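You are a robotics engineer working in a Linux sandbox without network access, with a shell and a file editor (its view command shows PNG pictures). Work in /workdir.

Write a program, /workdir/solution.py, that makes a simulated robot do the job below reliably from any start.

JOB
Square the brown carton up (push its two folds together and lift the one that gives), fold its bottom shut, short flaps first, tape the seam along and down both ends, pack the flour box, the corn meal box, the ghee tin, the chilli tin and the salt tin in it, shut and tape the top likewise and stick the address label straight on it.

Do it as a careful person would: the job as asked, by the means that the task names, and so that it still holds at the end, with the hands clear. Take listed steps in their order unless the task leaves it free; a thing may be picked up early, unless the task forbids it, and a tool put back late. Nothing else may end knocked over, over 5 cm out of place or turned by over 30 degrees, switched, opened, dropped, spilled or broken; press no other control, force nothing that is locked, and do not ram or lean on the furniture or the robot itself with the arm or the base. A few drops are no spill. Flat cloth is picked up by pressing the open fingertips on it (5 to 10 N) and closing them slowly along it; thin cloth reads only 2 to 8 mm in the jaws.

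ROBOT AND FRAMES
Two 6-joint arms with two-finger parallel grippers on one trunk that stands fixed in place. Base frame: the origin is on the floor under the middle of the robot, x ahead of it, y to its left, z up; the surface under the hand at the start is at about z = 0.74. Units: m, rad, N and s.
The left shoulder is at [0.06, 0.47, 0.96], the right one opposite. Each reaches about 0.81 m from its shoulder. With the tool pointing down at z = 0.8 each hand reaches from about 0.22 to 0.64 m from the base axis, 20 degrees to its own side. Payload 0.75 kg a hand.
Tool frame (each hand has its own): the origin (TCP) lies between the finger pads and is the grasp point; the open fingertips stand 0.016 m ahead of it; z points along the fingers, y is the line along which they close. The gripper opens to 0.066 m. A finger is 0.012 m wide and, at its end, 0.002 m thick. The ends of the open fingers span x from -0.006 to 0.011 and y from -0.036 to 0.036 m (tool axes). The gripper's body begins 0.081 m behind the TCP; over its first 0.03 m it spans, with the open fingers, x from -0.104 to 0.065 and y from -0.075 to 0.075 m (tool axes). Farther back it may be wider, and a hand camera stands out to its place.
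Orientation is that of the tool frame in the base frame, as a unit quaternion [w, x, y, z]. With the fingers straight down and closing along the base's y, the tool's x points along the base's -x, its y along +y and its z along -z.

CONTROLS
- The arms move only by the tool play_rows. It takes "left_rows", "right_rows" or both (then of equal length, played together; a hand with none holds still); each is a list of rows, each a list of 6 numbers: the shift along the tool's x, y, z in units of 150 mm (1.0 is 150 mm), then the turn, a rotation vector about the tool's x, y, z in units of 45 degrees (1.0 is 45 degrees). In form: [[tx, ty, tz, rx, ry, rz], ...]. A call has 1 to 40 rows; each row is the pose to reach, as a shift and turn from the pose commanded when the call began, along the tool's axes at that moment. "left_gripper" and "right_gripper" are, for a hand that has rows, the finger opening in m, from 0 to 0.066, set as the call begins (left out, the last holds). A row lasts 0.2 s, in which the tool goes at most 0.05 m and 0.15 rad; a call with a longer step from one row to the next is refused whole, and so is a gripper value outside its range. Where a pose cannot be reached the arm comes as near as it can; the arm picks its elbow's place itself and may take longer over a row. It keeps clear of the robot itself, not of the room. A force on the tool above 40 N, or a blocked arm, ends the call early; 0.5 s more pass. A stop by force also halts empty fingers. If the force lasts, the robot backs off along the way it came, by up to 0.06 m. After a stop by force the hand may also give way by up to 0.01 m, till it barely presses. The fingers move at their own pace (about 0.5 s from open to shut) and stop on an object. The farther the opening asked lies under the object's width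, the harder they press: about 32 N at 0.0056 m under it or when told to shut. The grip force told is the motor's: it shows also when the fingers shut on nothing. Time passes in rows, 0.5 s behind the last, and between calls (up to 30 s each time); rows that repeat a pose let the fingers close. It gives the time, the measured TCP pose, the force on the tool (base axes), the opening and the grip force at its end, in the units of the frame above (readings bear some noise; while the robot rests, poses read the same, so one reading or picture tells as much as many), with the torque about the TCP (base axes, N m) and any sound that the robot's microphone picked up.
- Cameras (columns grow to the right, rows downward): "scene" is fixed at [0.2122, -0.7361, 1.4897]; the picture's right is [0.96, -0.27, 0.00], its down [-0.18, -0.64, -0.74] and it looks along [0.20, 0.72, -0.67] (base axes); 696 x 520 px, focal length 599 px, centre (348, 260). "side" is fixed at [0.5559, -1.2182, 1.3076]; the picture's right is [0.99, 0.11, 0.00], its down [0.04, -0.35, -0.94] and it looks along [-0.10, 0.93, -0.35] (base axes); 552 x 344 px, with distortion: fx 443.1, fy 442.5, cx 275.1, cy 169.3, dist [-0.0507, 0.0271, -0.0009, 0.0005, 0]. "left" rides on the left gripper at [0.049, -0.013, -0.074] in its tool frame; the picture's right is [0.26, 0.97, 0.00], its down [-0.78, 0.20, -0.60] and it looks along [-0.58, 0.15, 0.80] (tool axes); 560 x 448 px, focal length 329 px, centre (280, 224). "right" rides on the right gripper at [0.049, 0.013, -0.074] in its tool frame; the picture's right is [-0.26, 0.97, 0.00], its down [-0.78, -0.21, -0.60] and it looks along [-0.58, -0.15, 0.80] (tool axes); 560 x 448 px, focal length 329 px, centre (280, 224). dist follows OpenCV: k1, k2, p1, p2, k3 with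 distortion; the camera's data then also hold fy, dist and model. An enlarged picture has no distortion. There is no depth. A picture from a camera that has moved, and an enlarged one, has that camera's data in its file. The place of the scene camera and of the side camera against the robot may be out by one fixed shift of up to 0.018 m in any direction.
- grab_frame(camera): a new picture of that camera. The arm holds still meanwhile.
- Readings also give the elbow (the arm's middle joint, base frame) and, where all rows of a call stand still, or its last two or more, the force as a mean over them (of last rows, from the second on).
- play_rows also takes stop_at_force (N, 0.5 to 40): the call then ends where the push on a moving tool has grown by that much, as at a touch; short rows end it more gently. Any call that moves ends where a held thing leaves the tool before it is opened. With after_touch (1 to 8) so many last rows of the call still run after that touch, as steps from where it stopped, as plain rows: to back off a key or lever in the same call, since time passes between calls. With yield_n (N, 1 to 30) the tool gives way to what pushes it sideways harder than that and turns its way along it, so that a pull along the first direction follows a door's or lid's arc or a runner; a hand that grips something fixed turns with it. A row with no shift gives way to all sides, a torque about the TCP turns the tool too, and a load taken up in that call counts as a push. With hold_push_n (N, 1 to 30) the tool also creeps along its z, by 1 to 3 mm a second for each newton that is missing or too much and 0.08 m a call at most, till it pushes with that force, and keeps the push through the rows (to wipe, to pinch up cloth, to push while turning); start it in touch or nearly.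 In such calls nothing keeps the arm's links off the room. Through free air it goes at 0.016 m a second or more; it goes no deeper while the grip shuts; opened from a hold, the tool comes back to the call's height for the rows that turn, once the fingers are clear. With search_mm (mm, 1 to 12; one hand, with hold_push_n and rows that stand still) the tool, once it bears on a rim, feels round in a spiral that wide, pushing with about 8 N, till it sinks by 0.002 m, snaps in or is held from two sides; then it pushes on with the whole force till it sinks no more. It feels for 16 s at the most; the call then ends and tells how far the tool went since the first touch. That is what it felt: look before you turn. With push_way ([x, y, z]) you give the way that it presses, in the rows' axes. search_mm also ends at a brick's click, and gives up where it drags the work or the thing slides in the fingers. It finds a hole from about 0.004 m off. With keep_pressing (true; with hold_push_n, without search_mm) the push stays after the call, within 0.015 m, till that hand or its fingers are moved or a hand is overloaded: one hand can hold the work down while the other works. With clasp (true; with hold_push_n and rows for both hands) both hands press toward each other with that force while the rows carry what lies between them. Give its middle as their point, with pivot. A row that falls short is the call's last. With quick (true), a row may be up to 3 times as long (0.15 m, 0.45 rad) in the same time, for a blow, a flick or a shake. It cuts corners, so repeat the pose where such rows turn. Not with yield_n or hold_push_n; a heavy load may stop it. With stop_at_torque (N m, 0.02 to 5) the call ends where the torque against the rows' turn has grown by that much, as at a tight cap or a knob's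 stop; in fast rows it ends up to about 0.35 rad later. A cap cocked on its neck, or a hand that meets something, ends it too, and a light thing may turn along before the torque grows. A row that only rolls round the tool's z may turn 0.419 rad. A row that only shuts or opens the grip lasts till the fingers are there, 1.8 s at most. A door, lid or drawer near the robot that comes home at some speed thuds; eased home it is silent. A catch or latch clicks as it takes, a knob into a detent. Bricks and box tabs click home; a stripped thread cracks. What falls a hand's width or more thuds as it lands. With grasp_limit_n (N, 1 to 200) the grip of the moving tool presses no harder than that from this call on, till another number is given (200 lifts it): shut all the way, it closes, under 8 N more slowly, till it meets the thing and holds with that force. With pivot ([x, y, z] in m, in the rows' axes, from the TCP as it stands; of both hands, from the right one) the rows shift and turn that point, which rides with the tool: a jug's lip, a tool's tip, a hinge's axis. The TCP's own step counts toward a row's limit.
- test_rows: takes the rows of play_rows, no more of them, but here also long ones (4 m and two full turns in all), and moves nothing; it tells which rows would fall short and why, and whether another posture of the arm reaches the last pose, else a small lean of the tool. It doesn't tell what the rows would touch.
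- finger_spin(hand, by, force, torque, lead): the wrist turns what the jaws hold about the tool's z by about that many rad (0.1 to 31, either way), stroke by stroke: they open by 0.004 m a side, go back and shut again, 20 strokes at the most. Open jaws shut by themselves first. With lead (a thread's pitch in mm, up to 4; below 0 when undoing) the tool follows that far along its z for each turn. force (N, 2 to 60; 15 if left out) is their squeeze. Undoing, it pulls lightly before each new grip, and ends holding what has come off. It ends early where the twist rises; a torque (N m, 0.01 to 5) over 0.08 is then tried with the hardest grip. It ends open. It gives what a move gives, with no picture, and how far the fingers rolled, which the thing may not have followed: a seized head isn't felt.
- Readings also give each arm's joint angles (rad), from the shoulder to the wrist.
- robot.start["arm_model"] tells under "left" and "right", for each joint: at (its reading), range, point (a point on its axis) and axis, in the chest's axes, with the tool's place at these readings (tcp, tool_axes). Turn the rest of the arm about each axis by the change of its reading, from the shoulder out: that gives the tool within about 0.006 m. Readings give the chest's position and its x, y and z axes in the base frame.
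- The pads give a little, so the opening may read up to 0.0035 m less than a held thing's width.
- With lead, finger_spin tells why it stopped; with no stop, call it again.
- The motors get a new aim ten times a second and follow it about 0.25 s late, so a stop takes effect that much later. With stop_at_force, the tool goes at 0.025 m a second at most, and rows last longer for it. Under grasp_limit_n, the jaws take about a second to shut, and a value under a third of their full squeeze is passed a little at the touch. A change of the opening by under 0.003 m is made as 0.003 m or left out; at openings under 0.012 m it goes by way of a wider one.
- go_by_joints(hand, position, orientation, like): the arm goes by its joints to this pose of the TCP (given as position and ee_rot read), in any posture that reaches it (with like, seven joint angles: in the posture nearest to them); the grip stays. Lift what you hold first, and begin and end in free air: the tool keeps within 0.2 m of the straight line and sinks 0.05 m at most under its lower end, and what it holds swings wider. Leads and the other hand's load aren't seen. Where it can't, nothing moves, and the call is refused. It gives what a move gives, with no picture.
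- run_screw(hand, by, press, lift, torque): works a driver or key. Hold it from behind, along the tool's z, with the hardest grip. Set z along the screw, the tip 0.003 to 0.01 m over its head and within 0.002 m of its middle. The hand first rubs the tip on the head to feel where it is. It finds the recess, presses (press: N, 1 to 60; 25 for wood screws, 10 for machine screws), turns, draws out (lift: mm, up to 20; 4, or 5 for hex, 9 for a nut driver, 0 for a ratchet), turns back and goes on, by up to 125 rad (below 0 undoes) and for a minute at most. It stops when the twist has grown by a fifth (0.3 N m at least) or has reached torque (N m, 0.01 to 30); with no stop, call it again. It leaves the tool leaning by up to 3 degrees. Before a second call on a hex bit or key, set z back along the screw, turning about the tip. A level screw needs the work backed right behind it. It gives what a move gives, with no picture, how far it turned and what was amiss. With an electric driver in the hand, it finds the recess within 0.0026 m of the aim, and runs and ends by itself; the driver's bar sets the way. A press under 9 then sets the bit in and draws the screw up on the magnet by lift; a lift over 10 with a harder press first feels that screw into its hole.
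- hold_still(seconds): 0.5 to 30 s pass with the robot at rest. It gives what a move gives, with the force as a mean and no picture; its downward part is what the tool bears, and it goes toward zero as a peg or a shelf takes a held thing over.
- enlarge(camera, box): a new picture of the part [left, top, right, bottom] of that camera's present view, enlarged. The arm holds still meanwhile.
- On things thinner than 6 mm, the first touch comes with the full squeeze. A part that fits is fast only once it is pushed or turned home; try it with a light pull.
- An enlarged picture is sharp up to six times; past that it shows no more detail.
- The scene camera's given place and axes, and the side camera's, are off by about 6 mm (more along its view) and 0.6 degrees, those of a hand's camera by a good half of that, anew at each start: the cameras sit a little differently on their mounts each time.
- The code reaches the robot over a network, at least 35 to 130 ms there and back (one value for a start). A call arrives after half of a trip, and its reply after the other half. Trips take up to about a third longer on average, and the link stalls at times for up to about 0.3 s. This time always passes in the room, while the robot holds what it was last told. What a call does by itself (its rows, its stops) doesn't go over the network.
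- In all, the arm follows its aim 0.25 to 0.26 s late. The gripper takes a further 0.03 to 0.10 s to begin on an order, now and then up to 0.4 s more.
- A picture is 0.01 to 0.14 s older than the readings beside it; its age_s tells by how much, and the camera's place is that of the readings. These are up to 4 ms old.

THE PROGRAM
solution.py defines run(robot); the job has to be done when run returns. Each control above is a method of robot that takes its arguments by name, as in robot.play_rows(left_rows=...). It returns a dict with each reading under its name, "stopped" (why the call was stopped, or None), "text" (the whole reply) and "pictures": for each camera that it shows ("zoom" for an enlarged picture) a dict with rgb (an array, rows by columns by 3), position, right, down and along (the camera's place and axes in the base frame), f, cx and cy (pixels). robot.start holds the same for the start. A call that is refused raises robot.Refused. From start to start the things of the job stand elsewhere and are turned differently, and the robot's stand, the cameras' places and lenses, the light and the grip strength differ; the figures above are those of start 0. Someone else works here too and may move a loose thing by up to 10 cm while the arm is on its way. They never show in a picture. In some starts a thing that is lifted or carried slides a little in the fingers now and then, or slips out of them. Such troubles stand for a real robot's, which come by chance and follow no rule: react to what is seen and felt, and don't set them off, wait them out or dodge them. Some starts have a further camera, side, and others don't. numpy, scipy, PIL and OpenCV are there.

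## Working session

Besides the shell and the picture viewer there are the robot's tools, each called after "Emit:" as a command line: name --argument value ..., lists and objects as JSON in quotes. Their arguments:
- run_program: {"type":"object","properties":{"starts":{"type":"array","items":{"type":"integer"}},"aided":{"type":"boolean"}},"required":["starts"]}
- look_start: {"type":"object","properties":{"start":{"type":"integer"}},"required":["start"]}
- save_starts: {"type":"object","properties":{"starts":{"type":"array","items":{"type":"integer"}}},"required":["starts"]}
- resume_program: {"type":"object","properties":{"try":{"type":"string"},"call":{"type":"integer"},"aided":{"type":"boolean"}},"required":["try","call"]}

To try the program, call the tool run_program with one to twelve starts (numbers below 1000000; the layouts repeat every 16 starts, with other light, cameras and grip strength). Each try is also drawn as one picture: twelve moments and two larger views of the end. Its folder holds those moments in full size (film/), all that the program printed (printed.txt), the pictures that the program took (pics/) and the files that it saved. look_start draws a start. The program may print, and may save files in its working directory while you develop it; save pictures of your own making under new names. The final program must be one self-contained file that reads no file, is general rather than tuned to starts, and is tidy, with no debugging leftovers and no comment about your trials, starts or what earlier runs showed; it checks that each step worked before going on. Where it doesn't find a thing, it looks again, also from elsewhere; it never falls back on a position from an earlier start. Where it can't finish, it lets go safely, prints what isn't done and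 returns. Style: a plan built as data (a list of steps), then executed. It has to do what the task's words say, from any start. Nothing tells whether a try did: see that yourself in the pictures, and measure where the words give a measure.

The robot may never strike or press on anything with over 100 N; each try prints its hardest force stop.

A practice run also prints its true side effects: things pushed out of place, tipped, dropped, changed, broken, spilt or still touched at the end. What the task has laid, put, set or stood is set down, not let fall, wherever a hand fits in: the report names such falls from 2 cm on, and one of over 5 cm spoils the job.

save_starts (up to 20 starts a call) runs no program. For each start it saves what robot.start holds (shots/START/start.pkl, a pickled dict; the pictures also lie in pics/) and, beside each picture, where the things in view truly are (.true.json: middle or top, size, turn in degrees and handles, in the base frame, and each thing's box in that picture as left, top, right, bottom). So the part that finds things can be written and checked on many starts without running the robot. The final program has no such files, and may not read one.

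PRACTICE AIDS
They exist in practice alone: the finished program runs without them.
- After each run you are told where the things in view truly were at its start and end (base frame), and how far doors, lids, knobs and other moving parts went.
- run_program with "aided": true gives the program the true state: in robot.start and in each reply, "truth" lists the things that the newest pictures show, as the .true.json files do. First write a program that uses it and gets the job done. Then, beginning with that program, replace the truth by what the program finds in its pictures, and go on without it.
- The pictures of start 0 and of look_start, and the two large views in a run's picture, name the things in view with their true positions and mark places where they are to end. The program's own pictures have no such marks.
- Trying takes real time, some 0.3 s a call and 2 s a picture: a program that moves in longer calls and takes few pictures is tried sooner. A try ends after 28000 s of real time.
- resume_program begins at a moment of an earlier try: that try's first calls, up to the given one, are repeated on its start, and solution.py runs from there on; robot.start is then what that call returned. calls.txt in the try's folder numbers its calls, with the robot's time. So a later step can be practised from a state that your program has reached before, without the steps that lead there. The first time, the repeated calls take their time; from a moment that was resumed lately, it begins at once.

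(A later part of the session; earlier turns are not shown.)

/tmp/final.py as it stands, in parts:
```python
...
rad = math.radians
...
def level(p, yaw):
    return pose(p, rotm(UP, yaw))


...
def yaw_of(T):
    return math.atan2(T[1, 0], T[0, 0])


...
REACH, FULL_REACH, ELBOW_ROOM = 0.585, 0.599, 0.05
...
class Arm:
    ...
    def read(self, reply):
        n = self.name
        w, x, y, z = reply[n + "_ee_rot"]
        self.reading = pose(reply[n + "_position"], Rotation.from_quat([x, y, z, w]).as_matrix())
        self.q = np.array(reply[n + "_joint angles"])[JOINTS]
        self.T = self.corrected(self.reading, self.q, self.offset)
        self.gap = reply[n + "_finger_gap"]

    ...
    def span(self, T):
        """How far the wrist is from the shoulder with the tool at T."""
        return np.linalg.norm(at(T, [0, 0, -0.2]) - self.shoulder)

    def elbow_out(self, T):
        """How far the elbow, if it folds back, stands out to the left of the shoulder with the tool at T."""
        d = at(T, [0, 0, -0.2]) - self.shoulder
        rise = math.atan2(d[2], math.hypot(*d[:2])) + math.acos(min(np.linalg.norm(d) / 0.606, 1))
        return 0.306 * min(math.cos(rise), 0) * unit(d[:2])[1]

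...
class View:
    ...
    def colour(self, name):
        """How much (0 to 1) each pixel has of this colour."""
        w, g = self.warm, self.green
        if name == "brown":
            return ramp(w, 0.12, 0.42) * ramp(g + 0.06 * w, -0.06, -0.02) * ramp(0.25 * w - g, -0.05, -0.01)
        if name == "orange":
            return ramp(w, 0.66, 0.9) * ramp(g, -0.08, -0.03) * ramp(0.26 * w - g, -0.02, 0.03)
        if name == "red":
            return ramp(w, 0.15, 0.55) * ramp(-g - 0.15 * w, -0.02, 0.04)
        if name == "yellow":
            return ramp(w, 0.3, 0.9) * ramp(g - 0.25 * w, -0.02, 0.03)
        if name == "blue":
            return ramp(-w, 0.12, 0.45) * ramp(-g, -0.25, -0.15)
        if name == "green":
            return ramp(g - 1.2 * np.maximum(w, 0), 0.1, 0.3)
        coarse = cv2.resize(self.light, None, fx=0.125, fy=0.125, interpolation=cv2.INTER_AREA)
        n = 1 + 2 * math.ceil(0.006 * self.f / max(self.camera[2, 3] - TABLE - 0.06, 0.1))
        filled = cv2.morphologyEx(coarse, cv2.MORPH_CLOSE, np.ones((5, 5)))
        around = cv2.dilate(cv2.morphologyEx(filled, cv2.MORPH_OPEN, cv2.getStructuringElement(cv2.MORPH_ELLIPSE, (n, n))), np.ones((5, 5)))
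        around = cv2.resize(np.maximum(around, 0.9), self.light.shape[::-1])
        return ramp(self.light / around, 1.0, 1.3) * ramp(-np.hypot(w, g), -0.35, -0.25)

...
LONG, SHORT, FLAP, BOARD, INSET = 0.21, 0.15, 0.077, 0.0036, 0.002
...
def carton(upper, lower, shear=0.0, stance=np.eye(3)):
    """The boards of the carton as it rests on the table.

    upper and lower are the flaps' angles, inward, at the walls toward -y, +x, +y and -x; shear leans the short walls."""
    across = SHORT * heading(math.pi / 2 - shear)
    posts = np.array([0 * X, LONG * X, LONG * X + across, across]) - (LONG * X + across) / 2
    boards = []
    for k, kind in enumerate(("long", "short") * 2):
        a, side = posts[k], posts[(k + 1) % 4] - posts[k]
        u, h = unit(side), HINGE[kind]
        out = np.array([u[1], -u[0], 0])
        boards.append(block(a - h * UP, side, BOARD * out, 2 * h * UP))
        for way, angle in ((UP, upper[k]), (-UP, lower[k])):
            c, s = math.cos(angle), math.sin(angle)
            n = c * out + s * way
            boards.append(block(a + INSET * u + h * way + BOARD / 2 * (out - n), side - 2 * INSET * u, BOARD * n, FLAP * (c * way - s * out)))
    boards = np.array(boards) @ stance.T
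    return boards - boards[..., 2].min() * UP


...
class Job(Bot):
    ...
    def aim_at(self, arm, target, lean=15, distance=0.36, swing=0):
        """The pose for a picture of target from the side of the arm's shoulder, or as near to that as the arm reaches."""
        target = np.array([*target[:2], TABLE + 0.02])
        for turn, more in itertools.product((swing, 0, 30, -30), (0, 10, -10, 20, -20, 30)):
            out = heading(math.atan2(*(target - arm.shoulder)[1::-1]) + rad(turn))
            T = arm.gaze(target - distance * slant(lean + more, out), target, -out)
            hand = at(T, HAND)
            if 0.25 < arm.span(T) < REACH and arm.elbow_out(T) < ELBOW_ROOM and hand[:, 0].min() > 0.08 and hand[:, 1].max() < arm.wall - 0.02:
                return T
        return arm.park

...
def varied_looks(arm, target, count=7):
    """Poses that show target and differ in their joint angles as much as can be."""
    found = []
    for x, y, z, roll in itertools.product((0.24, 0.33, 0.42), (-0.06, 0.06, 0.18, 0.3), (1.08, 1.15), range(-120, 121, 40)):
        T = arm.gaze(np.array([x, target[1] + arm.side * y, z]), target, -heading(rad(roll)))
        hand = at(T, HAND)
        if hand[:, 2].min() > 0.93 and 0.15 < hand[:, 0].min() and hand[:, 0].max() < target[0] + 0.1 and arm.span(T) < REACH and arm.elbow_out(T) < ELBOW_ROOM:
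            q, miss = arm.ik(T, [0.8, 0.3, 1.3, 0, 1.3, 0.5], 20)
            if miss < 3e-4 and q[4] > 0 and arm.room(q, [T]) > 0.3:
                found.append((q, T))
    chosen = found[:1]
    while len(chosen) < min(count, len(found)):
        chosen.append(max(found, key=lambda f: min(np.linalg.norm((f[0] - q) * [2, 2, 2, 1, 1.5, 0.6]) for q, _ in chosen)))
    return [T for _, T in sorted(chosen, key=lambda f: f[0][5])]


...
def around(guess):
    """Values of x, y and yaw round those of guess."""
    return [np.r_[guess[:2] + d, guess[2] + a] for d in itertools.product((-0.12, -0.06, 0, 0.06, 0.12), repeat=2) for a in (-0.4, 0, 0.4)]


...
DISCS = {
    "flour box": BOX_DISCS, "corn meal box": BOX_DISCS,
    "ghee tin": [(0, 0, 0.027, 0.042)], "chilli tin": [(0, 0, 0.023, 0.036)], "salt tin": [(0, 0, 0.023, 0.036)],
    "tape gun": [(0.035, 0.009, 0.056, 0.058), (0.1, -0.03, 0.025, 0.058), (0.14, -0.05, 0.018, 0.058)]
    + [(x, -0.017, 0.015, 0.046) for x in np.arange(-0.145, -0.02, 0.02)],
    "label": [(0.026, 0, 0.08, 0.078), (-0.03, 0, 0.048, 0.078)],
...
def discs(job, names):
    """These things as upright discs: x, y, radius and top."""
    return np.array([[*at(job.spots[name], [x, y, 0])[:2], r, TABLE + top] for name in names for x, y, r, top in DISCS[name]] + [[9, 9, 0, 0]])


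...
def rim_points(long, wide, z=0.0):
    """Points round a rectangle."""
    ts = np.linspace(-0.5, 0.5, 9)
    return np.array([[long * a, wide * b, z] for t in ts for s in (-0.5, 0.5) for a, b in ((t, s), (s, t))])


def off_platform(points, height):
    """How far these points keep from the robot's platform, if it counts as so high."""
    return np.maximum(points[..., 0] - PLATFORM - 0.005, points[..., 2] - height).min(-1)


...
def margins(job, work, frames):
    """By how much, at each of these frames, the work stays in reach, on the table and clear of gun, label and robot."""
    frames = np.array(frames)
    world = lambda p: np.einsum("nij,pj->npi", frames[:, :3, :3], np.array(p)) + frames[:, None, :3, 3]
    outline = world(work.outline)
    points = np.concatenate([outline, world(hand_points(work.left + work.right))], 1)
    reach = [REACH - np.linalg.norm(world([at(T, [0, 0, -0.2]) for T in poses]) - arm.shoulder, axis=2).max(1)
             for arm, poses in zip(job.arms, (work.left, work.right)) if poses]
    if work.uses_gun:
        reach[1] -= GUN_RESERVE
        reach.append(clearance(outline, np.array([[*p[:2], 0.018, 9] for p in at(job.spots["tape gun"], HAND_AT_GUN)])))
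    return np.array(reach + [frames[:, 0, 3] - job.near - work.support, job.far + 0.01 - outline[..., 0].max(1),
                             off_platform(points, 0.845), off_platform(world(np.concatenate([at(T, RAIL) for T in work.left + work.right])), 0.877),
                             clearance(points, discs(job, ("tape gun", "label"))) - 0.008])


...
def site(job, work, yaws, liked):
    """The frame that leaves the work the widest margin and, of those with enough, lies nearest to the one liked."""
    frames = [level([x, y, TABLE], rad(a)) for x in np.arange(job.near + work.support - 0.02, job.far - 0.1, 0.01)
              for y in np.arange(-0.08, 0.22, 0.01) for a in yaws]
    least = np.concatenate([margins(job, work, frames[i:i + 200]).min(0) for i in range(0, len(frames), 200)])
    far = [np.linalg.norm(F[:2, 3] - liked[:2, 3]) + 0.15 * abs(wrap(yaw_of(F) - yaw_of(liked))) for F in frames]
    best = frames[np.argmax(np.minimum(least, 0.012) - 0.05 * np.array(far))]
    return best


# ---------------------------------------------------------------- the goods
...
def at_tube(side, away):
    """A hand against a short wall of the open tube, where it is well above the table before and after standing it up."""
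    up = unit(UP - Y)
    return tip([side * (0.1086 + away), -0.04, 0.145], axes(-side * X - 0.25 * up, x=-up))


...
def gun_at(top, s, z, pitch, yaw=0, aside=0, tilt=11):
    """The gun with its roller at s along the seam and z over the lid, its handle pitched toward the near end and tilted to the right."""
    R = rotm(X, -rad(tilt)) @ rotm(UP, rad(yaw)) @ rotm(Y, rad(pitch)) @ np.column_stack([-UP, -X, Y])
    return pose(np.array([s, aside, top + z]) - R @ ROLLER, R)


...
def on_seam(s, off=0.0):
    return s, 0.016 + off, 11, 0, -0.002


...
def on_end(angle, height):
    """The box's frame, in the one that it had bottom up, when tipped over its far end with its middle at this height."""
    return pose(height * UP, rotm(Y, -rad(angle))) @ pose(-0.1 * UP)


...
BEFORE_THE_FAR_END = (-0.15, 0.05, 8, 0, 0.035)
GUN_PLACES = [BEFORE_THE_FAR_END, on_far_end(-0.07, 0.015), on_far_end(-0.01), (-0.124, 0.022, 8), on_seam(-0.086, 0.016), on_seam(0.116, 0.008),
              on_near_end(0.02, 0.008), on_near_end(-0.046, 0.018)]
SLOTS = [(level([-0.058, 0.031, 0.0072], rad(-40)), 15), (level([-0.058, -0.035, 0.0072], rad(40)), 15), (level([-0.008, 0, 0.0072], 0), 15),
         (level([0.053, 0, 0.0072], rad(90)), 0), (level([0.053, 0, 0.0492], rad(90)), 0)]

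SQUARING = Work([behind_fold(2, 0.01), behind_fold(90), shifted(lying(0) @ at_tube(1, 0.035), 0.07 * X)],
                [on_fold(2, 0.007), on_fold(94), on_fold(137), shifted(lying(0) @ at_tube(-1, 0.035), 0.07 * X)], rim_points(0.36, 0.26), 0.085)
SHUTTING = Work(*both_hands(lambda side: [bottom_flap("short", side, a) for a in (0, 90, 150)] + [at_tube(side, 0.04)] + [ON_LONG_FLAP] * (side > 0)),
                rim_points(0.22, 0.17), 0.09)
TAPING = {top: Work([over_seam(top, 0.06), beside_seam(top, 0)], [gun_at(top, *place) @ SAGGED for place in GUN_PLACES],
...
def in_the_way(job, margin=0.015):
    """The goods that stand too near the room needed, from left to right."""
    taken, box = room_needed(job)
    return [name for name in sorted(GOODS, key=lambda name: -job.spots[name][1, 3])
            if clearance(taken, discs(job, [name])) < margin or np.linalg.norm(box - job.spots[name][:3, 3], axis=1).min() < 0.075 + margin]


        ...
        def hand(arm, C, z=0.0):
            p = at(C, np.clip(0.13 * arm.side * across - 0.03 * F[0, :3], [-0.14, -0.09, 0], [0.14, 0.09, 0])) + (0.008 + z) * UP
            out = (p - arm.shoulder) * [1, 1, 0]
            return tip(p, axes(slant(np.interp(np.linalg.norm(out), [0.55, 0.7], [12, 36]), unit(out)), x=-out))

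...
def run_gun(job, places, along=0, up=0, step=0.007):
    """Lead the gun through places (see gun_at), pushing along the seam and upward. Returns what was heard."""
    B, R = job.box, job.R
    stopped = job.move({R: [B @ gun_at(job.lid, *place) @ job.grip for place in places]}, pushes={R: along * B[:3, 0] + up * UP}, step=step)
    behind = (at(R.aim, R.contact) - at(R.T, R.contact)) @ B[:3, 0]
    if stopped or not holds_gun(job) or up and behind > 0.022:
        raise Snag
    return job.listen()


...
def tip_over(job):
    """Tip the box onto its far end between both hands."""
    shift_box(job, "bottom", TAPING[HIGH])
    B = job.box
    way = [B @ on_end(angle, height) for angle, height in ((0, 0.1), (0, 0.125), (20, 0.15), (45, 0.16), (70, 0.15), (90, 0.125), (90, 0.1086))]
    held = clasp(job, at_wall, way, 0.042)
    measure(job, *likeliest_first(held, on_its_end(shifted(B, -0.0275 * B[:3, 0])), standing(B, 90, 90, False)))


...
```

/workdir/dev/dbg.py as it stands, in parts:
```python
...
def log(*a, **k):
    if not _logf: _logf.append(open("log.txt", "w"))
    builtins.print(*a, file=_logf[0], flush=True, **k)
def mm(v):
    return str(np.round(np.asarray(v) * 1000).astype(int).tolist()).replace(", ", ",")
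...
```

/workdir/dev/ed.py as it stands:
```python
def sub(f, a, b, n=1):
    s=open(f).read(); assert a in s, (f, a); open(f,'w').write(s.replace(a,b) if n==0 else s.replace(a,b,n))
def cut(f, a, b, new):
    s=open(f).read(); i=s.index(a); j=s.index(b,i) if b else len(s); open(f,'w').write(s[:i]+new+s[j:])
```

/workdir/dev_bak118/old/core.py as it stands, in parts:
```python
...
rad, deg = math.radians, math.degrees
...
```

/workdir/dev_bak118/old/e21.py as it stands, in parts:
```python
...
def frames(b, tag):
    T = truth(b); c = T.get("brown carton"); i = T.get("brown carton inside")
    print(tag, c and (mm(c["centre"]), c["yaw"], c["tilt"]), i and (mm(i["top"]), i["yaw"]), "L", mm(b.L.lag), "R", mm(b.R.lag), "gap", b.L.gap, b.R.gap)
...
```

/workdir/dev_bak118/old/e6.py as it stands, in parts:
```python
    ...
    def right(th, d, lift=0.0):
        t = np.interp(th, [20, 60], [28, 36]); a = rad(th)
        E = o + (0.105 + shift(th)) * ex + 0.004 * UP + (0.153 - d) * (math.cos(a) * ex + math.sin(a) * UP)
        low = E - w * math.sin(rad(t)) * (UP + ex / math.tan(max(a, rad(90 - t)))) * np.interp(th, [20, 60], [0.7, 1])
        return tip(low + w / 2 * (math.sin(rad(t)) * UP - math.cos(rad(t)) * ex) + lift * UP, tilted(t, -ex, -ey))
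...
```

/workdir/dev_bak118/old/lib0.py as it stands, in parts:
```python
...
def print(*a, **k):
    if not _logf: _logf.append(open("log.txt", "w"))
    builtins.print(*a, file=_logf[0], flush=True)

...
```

```bash
sed -n '1560,1700p' /tmp/final.py
```

```text
    stopped = job.move(hands(way[0]), pushes=squeeze(way[0]), step=0.01)
    held = not stopped and sum(arm.lag @ arm.push / force for arm in arms) > -0.014
    if held:
        job.move({arm: [hands(C)[arm] for C in way[1:-1]] for arm in arms}, pushes=squeeze(way[-1]), step=0.015, turn=0.08)
        job.move(hands(way[-1]), pushes=squeeze(way[-1]), step=0.008, turn=0.08)
    C = way[-1 if held else 0]
    job.move(hands(C, 0.015), step=0.006)
    job.move(hands(C, 0.045))
    job.move({arm: shifted(arm.aim, (TABLE + 0.27 - arm.aim[2, 3]) * UP) for arm in arms})
    job.move({}, grips={arm: 0.066 for arm in arms})
    return held


def likeliest_first(worked, after, before):
    return (after, before) if worked else (before, after)


def stand_up(job):
    """Turn the tube square to the robot and stand it on its top flaps, so that its bottom is up."""
    if not squared(job):
        square_up(job)
    goal = job.sites["shutting"]
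    E, turned = job.box @ lying(job.shear), level(job.box[:3, 3], -math.pi / 2) @ lying(job.shear)
    held = clasp(job, at_tube, [E, shifted(E, 0.018 * UP)] + tumbling(turned, goal, 0.1275), 0.042)
    measure(job, *likeliest_first(held, standing(goal, 0, 0, False), lying_open(job.box, job.shear)))


def well_placed(job, goal, work):
    """Whether the box leaves room for the work, or nearly as much as it would at goal."""
    here, best = margins(job, work, [job.box, goal]).min(0)
    return here > min(best - 0.008, 0) and abs(wrap(yaw_of(job.box) - yaw_of(goal))) < rad(9)


def bring_to(job, name, work, rise, carry):
    """Bring the box to the site of this name unless it is near enough; carry leads it through frames this high over the table."""
    goal = job.sites[name]
    for _ in range(3):
        B = job.box
        if well_placed(job, goal, work):
            return
        way = [B] + [shifted(blend(B, goal, s), rise * UP) for s in np.linspace(0, 1, 5)] + [goal]
        measure_box(job, goal if carry(way) else B, job.flaps[:2].mean(), job.flaps[2:].mean())
    if margins(job, work, [job.box]).min() < -0.02:
        raise Trouble("the box could not be brought to a good place")


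def shift_open_box(job, name, work):
    """Carry the box, bottom up, by a long flap."""
    bring_to(job, name, work, 0.012, lambda way: carry_by_flap(job, job.L, ON_LONG_FLAP, way))


def shift_box(job, name, work):
    """Move the box between both hands; packed, it takes a firmer hold."""
    hand = lambda side, away: at_side(side, away, 0.065 if job.upright else 0.135)
    bring_to(job, name, work, 0 if job.upright else 0.008, lambda way: clasp(job, hand, way, 0.066, 13 if job.packed else 6))


# ---------------------------------------------------------------- flaps

def follow(job, arms, stages, place, normal, force=None):
    """Lead hands through stages (angle, more force), each pushing along its normal with what it takes to keep up."""
    force = force or {arm: 0.0 for arm in arms}
    for angle, more in stages:
        n = {arm: normal(arm, angle) for arm in arms}
        if job.move({arm: place(arm, angle) for arm in arms}, pushes={arm: (force[arm] + more) * n[arm] for arm in arms}, step=0.012):
            raise Trouble("a hand was stopped at a flap")
        for arm in arms:
            force[arm] = np.clip(force[arm] + more + 0.8 * (arm.lag @ n[arm]) / arm.give(n[arm]), 0, 14)
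    return force


def inward(B, kind):
    """The way to push a flap shut, by hand and angle."""
    return lambda arm, a: B[:3, :3] @ -(math.cos(rad(max(a, 0))) * outward(kind, arm.side) + math.sin(rad(max(a, 0))) * UP)


FOLDING = [(0, 1), (8, 4), (16, 1), (25, 0), (35, 0), (48, 0), (62, 0), (76, 0), (90, 0)]


def fold_bottom(job, kind, beyond, hold):
    """Fold a pair of the bottom's flaps in and on through the angles beyond, and hold them there for some seconds."""
    B, arms = job.box, job.arms
    place = lambda arm, angle, off=0.005: B @ bottom_flap(kind, arm.side, angle, off)
    for arm in arms:
        job.ready(arm, [shifted(place(arm, 0, 0.035), 0.05 * UP)] + [place(arm, a) for a in [0, 45, 90] + beyond])
    job.move({arm: place(arm, 0, 0.03) for arm in arms}, grips={arm: 0.05 * (kind == "long") for arm in arms})
    job.settle(*arms)
    follow(job, arms, FOLDING + [(a, 0) for a in beyond], place, inward(B, kind))
    job.wait(hold)
    back = [(120, 0.005), (90, 0.005), (80, 0.03)] if kind == "short" else [(60, 0.005), (30, 0.02), (10, 0.035)]
    job.move({arm: [place(arm, *way) for way in back] for arm in arms}, step=0.02)
    job.move({arm: shifted(arm.aim, (TABLE + 0.29 - arm.tips[2]) * UP) for arm in arms})
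    job.move({}, grips={arm: 0.066 for arm in arms})


def fold_bottom_short(job):
    shift_open_box(job, "shutting", SHUTTING)
    fold_bottom(job, "short", [105, 120, 135, 150], 10)
    measure_box(job, job.box, 0, 88)


def fold_bottom_long(job):
    if abs(job.flaps[0]) < 15:
        shift_open_box(job, "bottom", TAPING[HIGH])
    fold_bottom(job, "long", [90], 6)
    measure_box(job, job.box, 48, 88)


# ---------------------------------------------------------------- tape

def gun_poses(job, F):
    """The right hand's way to the handle of the gun that lies at F, and up from there."""
    T = shifted(F, 0.029 * UP) @ ON_HANDLE
    return [above(job.R, T, 0.2), backed(T, 0.06), T, above(job.R, T, 0.28)]


def handy(job, F, then):
    """Whether the right arm can take the gun at F and go on to the poses then without turning its wrist over."""
    poses = [job.R.drawn_in(T) for T in gun_poses(job, F) + then]
    return any(job.R.room(q, poses) > 0.08 for q in job.R.postures(poses[0]))


def turn_gun(job, F, then):
    """Slide the gun, with the hand the other way round on its handle, from F to its place, turned so that it lies handy."""
    R = job.R
    goals = [job.gun_home @ level([0, 0, 0], rad(turn)) for turn in (0, -8, -16, -24, 8, 16, 24)]
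    job.gun_home = next((G for G in goals if handy(job, G, then)), None)
    if job.gun_home is None:
        raise Trouble("the tape gun lies out of the hand's range")
    way = [gun_poses(job, blend(F, job.gun_home, s))[2] @ level([0, 0, 0], math.pi) for s in np.linspace(0, 1, 4)]
    job.ready(R, [above(R, way[0], 0.15)] + way)
    job.move({R: above(R, way[0], 0.05)}, grips={R: 0.066})
    job.settle(R)
    job.move({R: way[0]}, step=0.012)
    job.move({}, grips={R: 0}, rest=4, grasp_limit_n=200)
    job.move({R: way}, step=0.01, turn=0.06, rest=1)
    job.move({}, grips={R: 0.055}, rest=2)
    job.move({R: above(R, way[-1], 0.2)})
    job.spots["tape gun"] = job.gun_home
```

```bash
cd /workdir/dev && cp /tmp/final.py /tmp/final_before.py && python3 - <<'EOF'
exec(open('ed.py').read())
import glob
def anyf(a,b):
    fs=[f+'.py' for f in "head core vis j0 j1 poses j2 j3 j4 j5 plan".split() if a in open(f+'.py').read()]
    assert len(fs)==1,(a,fs); sub(fs[0],a,b)
anyf("        around = cv2.dilate(cv2.morphologyEx(filled, cv2.MORPH_OPEN, cv2.getStructuringElement(cv2.MORPH_ELLIPSE, (n, n))), np.ones((5, 5)))",
     "        around = cv2.dilate(cv2.morphologyEx(filled, cv2.MORPH_OPEN, cv2.getStructuringElement(cv2.MORPH_ELLIPSE, (n, n))),\n                            np.ones((5, 5)))")
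anyf("BOARD / 2 * (out - n), side - 2 * INSET * u,", "BOARD / 2 * (out - n),\n                                side - 2 * INSET * u,")
anyf("            if 0.25 < arm.span(T) < REACH and arm.elbow_out(T) < ELBOW_ROOM and hand[:, 0].min() > 0.08 and hand[:, 1].max() < arm.wall - 0.02:",
     "            if (0.25 < arm.span(T) < REACH and arm.elbow_out(T) < ELBOW_ROOM\n                    and hand[:, 0].min() > 0.08 and hand[:, 1].max() < arm.wall - 0.02):")
anyf("        if hand[:, 2].min() > 0.93 and 0.15 < hand[:, 0].min() and hand[:, 0].max() < target[0] + 0.1 and arm.span(T) < REACH and arm.elbow_out(T) < ELBOW_ROOM:",
     "        if (hand[:, 2].min() > 0.93 and 0.15 < hand[:, 0].min() and hand[:, 0].max() < target[0] + 0.1\n                and arm.span(T) < REACH and arm.elbow_out(T) < ELBOW_ROOM):")
anyf("guess[2] + a] for d in itertools.product((-0.12,", "guess[2] + a]\n            for d in itertools.product((-0.12,")
anyf("TABLE + top] for name in names for x, y, r, top in DISCS[name]]", "TABLE + top]\n                     for name in names for x, y, r, top in DISCS[name]]")
anyf("off_platform(points, 0.845), off_platform(world", "off_platform(points, 0.845),\n                             off_platform(world")
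anyf('"""The gun with its roller at s along the seam and z over the lid, its handle pitched toward the near end and tilted to the right."""',
     '"""The gun with its roller at s along the seam and z over the lid, its handle pitched toward the near end and tilted right."""')
anyf("(-0.124, 0.022, 8), on_seam(-0.086, 0.016), on_seam(0.116, 0.008),\n              on_near_end", "(-0.124, 0.022, 8), on_seam(-0.086, 0.016),\n              on_seam(0.116, 0.008), on_near_end")
anyf("rad(40)), 15), (level([-0.008, 0, 0.0072], 0), 15),\n         (level", "rad(40)), 15),\n         (level([-0.008, 0, 0.0072], 0), 15), (level")
anyf("0.035), 0.07 * X)], rim_points(0.36, 0.26), 0.085)", "0.035), 0.07 * X)],\n                rim_points(0.36, 0.26), 0.085)")
anyf("for a in (0, 90, 150)] + [at_tube(side, 0.04)]", "for a in (0, 90, 150)]\n                            + [at_tube(side, 0.04)]")
anyf("< margin or np.linalg.norm(box", "< margin\n            or np.linalg.norm(box")
anyf("for place in places]}, pushes={R: along", "for place in places]},\n                       pushes={R: along")
anyf("    way = [B @ on_end(angle, height) for angle, height in", "    way = [B @ on_end(angle, height)\n           for angle, height in")
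anyf("""    best = frames[np.argmax(np.minimum(least, 0.012) - 0.05 * np.array(far))]
    log("   site", mm(best[:2, 3]), round(deg(yaw_of(best))), mm(margins(job, work, [best])[:, 0]))  #D
    return best
""","""    best = frames[np.argmax(np.minimum(least, 0.012) - 0.05 * np.array(far))]  #D
    log("   site", mm(best[:2, 3]), round(deg(yaw_of(best))), mm(margins(job, work, [best])[:, 0]))  #D
    return frames[np.argmax(np.minimum(least, 0.012) - 0.05 * np.array(far))]
""")
EOF
tail -c 120 core.py | cat -A | tail -5; head -c 100 vis.py | cat -A | head -4
./fin /tmp/final.py; python3 - <<'EOF'
import ast,difflib
a=ast.unparse(ast.parse(open('/tmp/final_before.py').read())).splitlines(); b=ast.unparse(ast.parse(open('/tmp/final.py').read())).splitlines()
print("\n".join(l for l in difflib.unified_diff(a,b,lineterm='',n=0)))
s=open('/tmp/final.py').read(); print("triple blanks", s.count("\n\n\n\n"))
EOF
```

```text
    (Arm.rebase if stopped else self.anchor)(arm)$
                return stopped or "out of reach"$
        return None$
$
$
$
# ---------------------------------------------------------------- pictures$
$
2179 lines; longest 136 ; over 140: 0
undefined: []
unused top: [] twice: []
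attrs never read: []
suspicious: []
--- 
+++ 
@@ -933,2 +933 @@
-    best = frames[np.argmax(np.minimum(least, 0.012) - 0.05 * np.array(far))]
-    return best
+    return frames[np.argmax(np.minimum(least, 0.012) - 0.05 * np.array(far))]
@@ -1155 +1154 @@
-    """The gun with its roller at s along the seam and z over the lid, its handle pitched toward the near end and tilted to the right."""
+    """The gun with its roller at s along the seam and z over the lid, its handle pitched toward the near end and tilted right."""
triple blanks 1
```

```bash
cd /workdir/dev && python3 - <<'EOF'
s=open('core.py').read(); open('core.py','w').write(s.rstrip("\n")+"\n\n")
EOF
./fin && python3 -c "
s=open('/workdir/solution.py').read(); print(s.count('\n\n\n\n'), len(s)); import importlib.util as u; sp=u.spec_from_file_location('s','/workdir/solution.py'); m=u.module_from_spec(sp); sp.loader.exec_module(m); print([p.name for p in m.PLAN])"; md5sum /workdir/solution.py; cp /workdir/solution.py /workdir/dev/final_v1.py
```

```text
2179 lines; longest 136 ; over 140: 0
undefined: []
unused top: [] twice: []
attrs never read: []
suspicious: []
1 101870
['find the carton', 'find the other things', 'make room', 'square the carton up', 'stand it bottom up', "fold the bottom's short flaps", "fold the bottom's long flaps", 'tape the bottom', 'tip the box onto its end', 'stand it on its bottom', 'open its top wide', 'pack the goods', "fold the top's short flaps", "fold the top's long flaps", 'tape the top', 'stick the label on']
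75b5b9ee66cc92abcdabcb00ce24c416  /workdir/solution.py
```

```bash
cd /workdir/dev && python3 - <<'EOF'
s=open('/workdir/solution.py').read(); i=s.index('\n\n\n\n'); print(repr(s[i-100:i+120]))
EOF
```

```text
' stopped else self.anchor)(arm)\n                return stopped or "out of reach"\n        return None\n\n\n\n# ---------------------------------------------------------------- pictures\n\ndef ramp(v, low, high):\n    return np.c'
```

```bash
cd /workdir/dev && python3 - <<'EOF'
s=open('core.py').read(); open('core.py','w').write(s.rstrip("\n")+"\n")
EOF
./fin && python3 -c "
s=open('/workdir/solution.py').read(); print(s.count('\n\n\n\n'), len(s)); i=s.index('--- pictures'); print(repr(s[i-110:i+20]))"; md5sum /workdir/solution.py; cp /workdir/solution.py /workdir/dev/final_v1.py
```

```text
2178 lines; longest 136 ; over 140: 0
undefined: []
unused top: [] twice: []
attrs never read: []
suspicious: []
0 101869
'topped or "out of reach"\n        return None\n\n\n# ---------------------------------------------------------------- pictures\n\ndef ra'
40034c3df4b3a96e26f81db568e43697  /workdir/solution.py
```

Emit:
run_program --starts '[100,101,102,103,104,105,106,107,108,109,110,111]'

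```text
start 100: the program ran to its end; ended at 1394 s after 668 calls; force stops 0; side effects: none; picture: runs/119_start100/film.png
truly, at the start (base frame, m): brown carton middle [0.47, 0.155, 0.742], turned -90.0 degrees; flour box middle [0.654, 0.399, 0.761], turned -104.0 degrees; brown carton inside top [0.425, 0.155, 0.818], turned -90.0 degrees; corn meal box middle [0.58, 0.515, 0.761], turned 138.0 degrees; ghee tin middle [0.398, 0.312, 0.761], turned 114.0 degrees; chilli tin middle [0.397, 0.517, 0.758], turned 169.0 degrees; salt tin middle [0.622, 0.294, 0.758], turned -123.0 degrees; address label middle [0.575, -0.36, 0.815], turned -90.0 degrees; brown carton back bottom flap middle [0.381, 0.005, 0.751], turned to 0.0 degrees (shut 90.0, open 0.0); brown carton right bottom flap middle [0.385, -0.025, 0.744], turned to -0.0 degrees (shut 90.0, open 0.0); brown carton front bottom flap middle [0.381, 0.155, 0.742], turned to 0.0 degrees (shut 90.0, open 0.0); brown carton left bottom flap middle [0.385, 0.185, 0.748], turned to 0.0 degrees (shut 90.0, open 0.0); brown carton back wall middle [0.47, 0.005, 0.751], turned to 178.0 degrees (shut 90.0, open 0.0); brown carton right wall middle [0.47, -0.025, 0.744], turned to 2.0 degrees (shut 90.0, open 0.0); brown carton left wall middle [0.47, 0.185, 0.748], turned to 2.0 degrees (shut 90.0, open 0.0); brown carton back top flap middle [0.559, 0.005, 0.751], turned to 0.0 degrees (shut 90.0, open 0.0)
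truly, at the end (base frame, m): brown carton middle [0.333, -0.042, 0.792], turned 160.0 degrees; flour box middle [0.311, 0.052, 0.81], turned -20.0 degrees; brown carton inside top [0.359, 0.03, 0.748], turned 160.0 degrees; corn meal box middle [0.311, 0.05, 0.768], turned 160.0 degrees; ghee tin middle [0.397, -0.029, 0.768], turned 66.0 degrees; chilli tin middle [0.427, 0.039, 0.765], turned -179.0 degrees; salt tin middle [0.376, 0.027, 0.764], turned -125.0 degrees; address label middle [0.347, 0.002, 0.845], turned -110.0 degrees; brown carton back top flap middle [0.37, 0.067, 0.843], turned to 90.3 degrees (shut 90.0, open 0.0); brown carton back wall middle [0.384, 0.103, 0.792], turned to 91.1 degrees (shut 90.0, open 0.0); brown carton right top flap middle [0.294, 0.055, 0.839], turned to 90.0 degrees (shut 90.0, open 0.0); red tape gun middle [0.483, -0.198, 0.769], turned 10.0 degrees; brown carton right wall middle [0.258, 0.068, 0.792], turned to 88.9 degrees (shut 90.0, open 0.0); brown carton front top flap middle [0.346, -0.006, 0.843], turned to 90.3 degrees (shut 90.0, open 0.0); label feeder middle [0.601, -0.36, 0.777], turned -90.0 degrees; brown carton left top flap middle [0.423, 0.006, 0.839], turned to 90.0 degrees (shut 90.0, open 0.0)
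truly, parts that move: brown carton back bottom flap turns from 90 (shut) to 0 (open) degrees: 0 at the start, -1.9 to 90.6 on the way, 90 at the end; brown carton right bottom flap turns from 90 (shut) to 0 (open) degrees: -0 at the start, -0 to 146.6 on the way, 89.7 at the end; brown carton front bottom flap turns from 90 (shut) to 0 (open) degrees: 0 at the start, 0 to 90.5 on the way, 90 at the end; brown carton left bottom flap turns from 90 (shut) to 0 (open) degrees: 0 at the start, 0 to 149.8 on the way, 89.7 at the end; brown carton back wall turns from 90 (shut) to 0 (open) degrees: 178 at the start, 45 to 178 on the way, 91.1 at the end; brown carton right wall turns from 90 (shut) to 0 (open) degrees: 2 at the start, 2 to 135 on the way, 88.9 at the end; brown carton left wall turns from 90 (shut) to 0 (open) degrees: 2 at the start, 2 to 97.3 on the way, 88.9 at the end; brown carton back top flap turns from 90 (shut) to 0 (open) degrees: 0 at the start, -106.3 to 90.3 on the way, 90.3 at the end

start 101: the program ran to its end; ended at 1344 s after 673 calls; force stops 0; side effects: none; picture: runs/119_start101/film.png
truly, at the start (base frame, m): brown carton middle [0.47, 0.105, 0.742], turned -90.0 degrees; flour box middle [0.597, 0.292, 0.761], turned 114.0 degrees; brown carton inside top [0.425, 0.105, 0.818], turned -90.0 degrees; corn meal box middle [0.585, 0.402, 0.761], turned -109.0 degrees; ghee tin middle [0.396, 0.262, 0.761], turned -10.0 degrees; chilli tin middle [0.403, 0.452, 0.758], turned -39.0 degrees; salt tin middle [0.329, 0.366, 0.758], turned 108.0 degrees; address label middle [0.575, -0.41, 0.815], turned -90.0 degrees; brown carton back bottom flap middle [0.381, -0.045, 0.751], turned to 0.0 degrees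 (shut 90.0, open 0.0); brown carton right bottom flap middle [0.385, -0.075, 0.744], turned to -0.0 degrees (shut 90.0, open 0.0); brown carton front bottom flap middle [0.381, 0.105, 0.742], turned to 0.0 degrees (shut 90.0, open 0.0); brown carton left bottom flap middle [0.385, 0.135, 0.748], turned to 0.0 degrees (shut 90.0, open 0.0); brown carton back wall middle [0.47, -0.045, 0.751], turned to 178.0 degrees (shut 90.0, open 0.0); brown carton right wall middle [0.47, -0.075, 0.744], turned to 2.0 degrees (shut 90.0, open 0.0); brown carton left wall middle [0.47, 0.135, 0.748], turned to 2.0 degrees (shut 90.0, open 0.0); brown carton back top flap middle [0.559, -0.045, 0.751], turned to 0.0 degrees (shut 90.0, open 0.0)
truly, at the end (base frame, m): brown carton middle [0.364, -0.053, 0.792], turned 160.0 degrees; flour box middle [0.346, 0.039, 0.81], turned 160.0 degrees; brown carton inside top [0.39, 0.019, 0.748], turned 160.0 degrees; corn meal box middle [0.342, 0.035, 0.768], turned -20.0 degrees; ghee tin middle [0.426, -0.035, 0.768], turned -66.0 degrees; chilli tin middle [0.455, 0.026, 0.765], turned -17.0 degrees; salt tin middle [0.404, 0.014, 0.764], turned 109.0 degrees; address label middle [0.373, -0.008, 0.845], turned -111.0 degrees; red tape gun middle [0.487, -0.253, 0.769], turned 10.0 degrees; brown carton back top flap middle [0.399, 0.057, 0.843], turned to 90.3 degrees (shut 90.0, open 0.0); brown carton right top flap middle [0.324, 0.045, 0.839], turned to 90.0 degrees (shut 90.0, open 0.0); brown carton back wall middle [0.412, 0.093, 0.792], turned to 92.0 degrees (shut 90.0, open 0.0); brown carton right wall middle [0.287, 0.057, 0.792], turned to 88.0 degrees (shut 90.0, open 0.0); brown carton front top flap middle [0.377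, -0.017, 0.843], turned to 90.3 degrees (shut 90.0, open 0.0); label feeder middle [0.601, -0.41, 0.777], turned -90.0 degrees; brown carton left top flap middle [0.452, -0.005, 0.839], turned to 90.0 degrees (shut 90.0, open 0.0)
truly, parts that move: brown carton back bottom flap turns from 90 (shut) to 0 (open) degrees: 0 at the start, -2.2 to 90.3 on the way, 90 at the end; brown carton right bottom flap turns from 90 (shut) to 0 (open) degrees: -0 at the start, -0 to 146.5 on the way, 89.7 at the end; brown carton front bottom flap turns from 90 (shut) to 0 (open) degrees: 0 at the start, -1.1 to 90.3 on the way, 90 at the end; brown carton left bottom flap turns from 90 (shut) to 0 (open) degrees: 0 at the start, 0 to 147.6 on the way, 89.7 at the end; brown carton back wall turns from 90 (shut) to 0 (open) degrees: 178 at the start, 45 to 178 on the way, 92 at the end; brown carton right wall turns from 90 (shut) to 0 (open) degrees: 2 at the start, 2 to 135 on the way, 88 at the end; brown carton left wall turns from 90 (shut) to 0 (open) degrees: 2 at the start, 2 to 98.3 on the way, 88 at the end; brown carton back top flap turns from 90 (shut) to 0 (open) degrees: 0 at the start, -106.6 to 90.3 on the way, 90.3 at the end

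start 102: the program ran to its end; ended at 1423 s after 697 calls; force stops 0; side effects: none; picture: runs/119_start102/film.png
truly, at the start (base frame, m): flour box middle [0.626, 0.404, 0.761], turned -100.0 degrees; brown carton inside top [0.417, 0.152, 0.818], turned -104.0 degrees; corn meal box middle [0.265, 0.304, 0.761], turned -10.0 degrees; ghee tin middle [0.525, 0.343, 0.761], turned 0.0 degrees; chilli tin middle [0.314, 0.462, 0.758], turned 159.0 degrees; salt tin middle [0.403, 0.332, 0.758], turned 148.0 degrees; address label middle [0.644, -0.371, 0.815], turned -96.0 degrees; brown carton back bottom flap middle [0.338, 0.017, 0.751], turned to 0.0 degrees (shut 90.0, open 0.0); brown carton right bottom flap middle [0.335, -0.013, 0.744], turned to -0.0 degrees (shut 90.0, open 0.0); brown carton back wall middle [0.424, -0.004, 0.751], turned to 178.0 degrees (shut 90.0, open 0.0); brown carton right wall middle [0.417, -0.034, 0.744], turned to 2.0 degrees (shut 90.0, open 0.0); brown carton front bottom flap middle [0.374, 0.163, 0.742], turned to 0.0 degrees (shut 90.0, open 0.0); brown carton left bottom flap middle [0.385, 0.191, 0.748], turned to 0.0 degrees (shut 90.0, open 0.0); brown carton back top flap middle [0.511, -0.026, 0.751], turned to 0.0 degrees (shut 90.0, open 0.0); red tape gun middle [0.418, -0.206, 0.769], turned 21.0 degrees; brown carton left wall middle [0.468, 0.171, 0.748], turned to 2.0 degrees (shut 90.0, open 0.0)
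truly, at the end (base frame, m): brown carton middle [0.335, -0.042, 0.792], turned 160.0 degrees; flour box middle [0.313, 0.055, 0.81], turned -20.0 degrees; brown carton inside top [0.361, 0.03, 0.748], turned 160.0 degrees; corn meal box middle [0.313, 0.049, 0.768], turned 160.0 degrees; ghee tin middle [0.4, -0.031, 0.768], turned -56.0 degrees; chilli tin middle [0.428, 0.038, 0.765], turned -180.0 degrees; salt tin middle [0.38, 0.025, 0.764], turned 146.0 degrees; address label middle [0.349, 0.0, 0.845], turned -111.0 degrees; red tape gun middle [0.419, -0.206, 0.769], turned 21.0 degrees; brown carton back top flap middle [0.374, 0.066, 0.843], turned to 90.3 degrees (shut 90.0, open 0.0); brown carton back wall middle [0.387, 0.102, 0.792], turned to 90.4 degrees (shut 90.0, open 0.0); brown carton right top flap middle [0.296, 0.054, 0.839], turned to 90.0 degrees (shut 90.0, open 0.0); brown carton right wall middle [0.261, 0.067, 0.792], turned to 89.6 degrees (shut 90.0, open 0.0); brown carton front top flap middle [0.348, -0.007, 0.843], turned to 90.3 degrees (shut 90.0, open 0.0); brown carton left top flap middle [0.425, 0.006, 0.839], turned to 90.0 degrees (shut 90.0, open 0.0); brown carton back bottom flap middle [0.374, 0.066, 0.742], turned to 90.0 degrees (shut 90.0, open 0.0)
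truly, parts that move: brown carton back bottom flap turns from 90 (shut) to 0 (open) degrees: 0 at the start, -2.1 to 90.7 on the way, 90 at the end; brown carton right bottom flap turns from 90 (shut) to 0 (open) degrees: -0 at the start, -0 to 149.9 on the way, 89.7 at the end; brown carton back wall turns from 90 (shut) to 0 (open) degrees: 178 at the start, 45 to 178 on the way, 90.4 at the end; brown carton right wall turns from 90 (shut) to 0 (open) degrees: 2 at the start, 2 to 135 on the way, 89.6 at the end; brown carton front bottom flap turns from 90 (shut) to 0 (open) degrees: 0 at the start, 0 to 90.7 on the way, 90 at the end; brown carton left bottom flap turns from 90 (shut) to 0 (open) degrees: 0 at the start, 0 to 149.5 on the way, 89.7 at the end; brown carton back top flap turns from 90 (shut) to 0 (open) degrees: 0 at the start, -105.1 to 90.3 on the way, 90.3 at the end; brown carton left wall turns from 90 (shut) to 0 (open) degrees: 2 at the start, 2 to 96.9 on the way, 89.6 at the end

start 103: the program ran to its end; ended at 1343 s after 681 calls; force stops 0; side effects: none; picture: runs/119_start103/film.png
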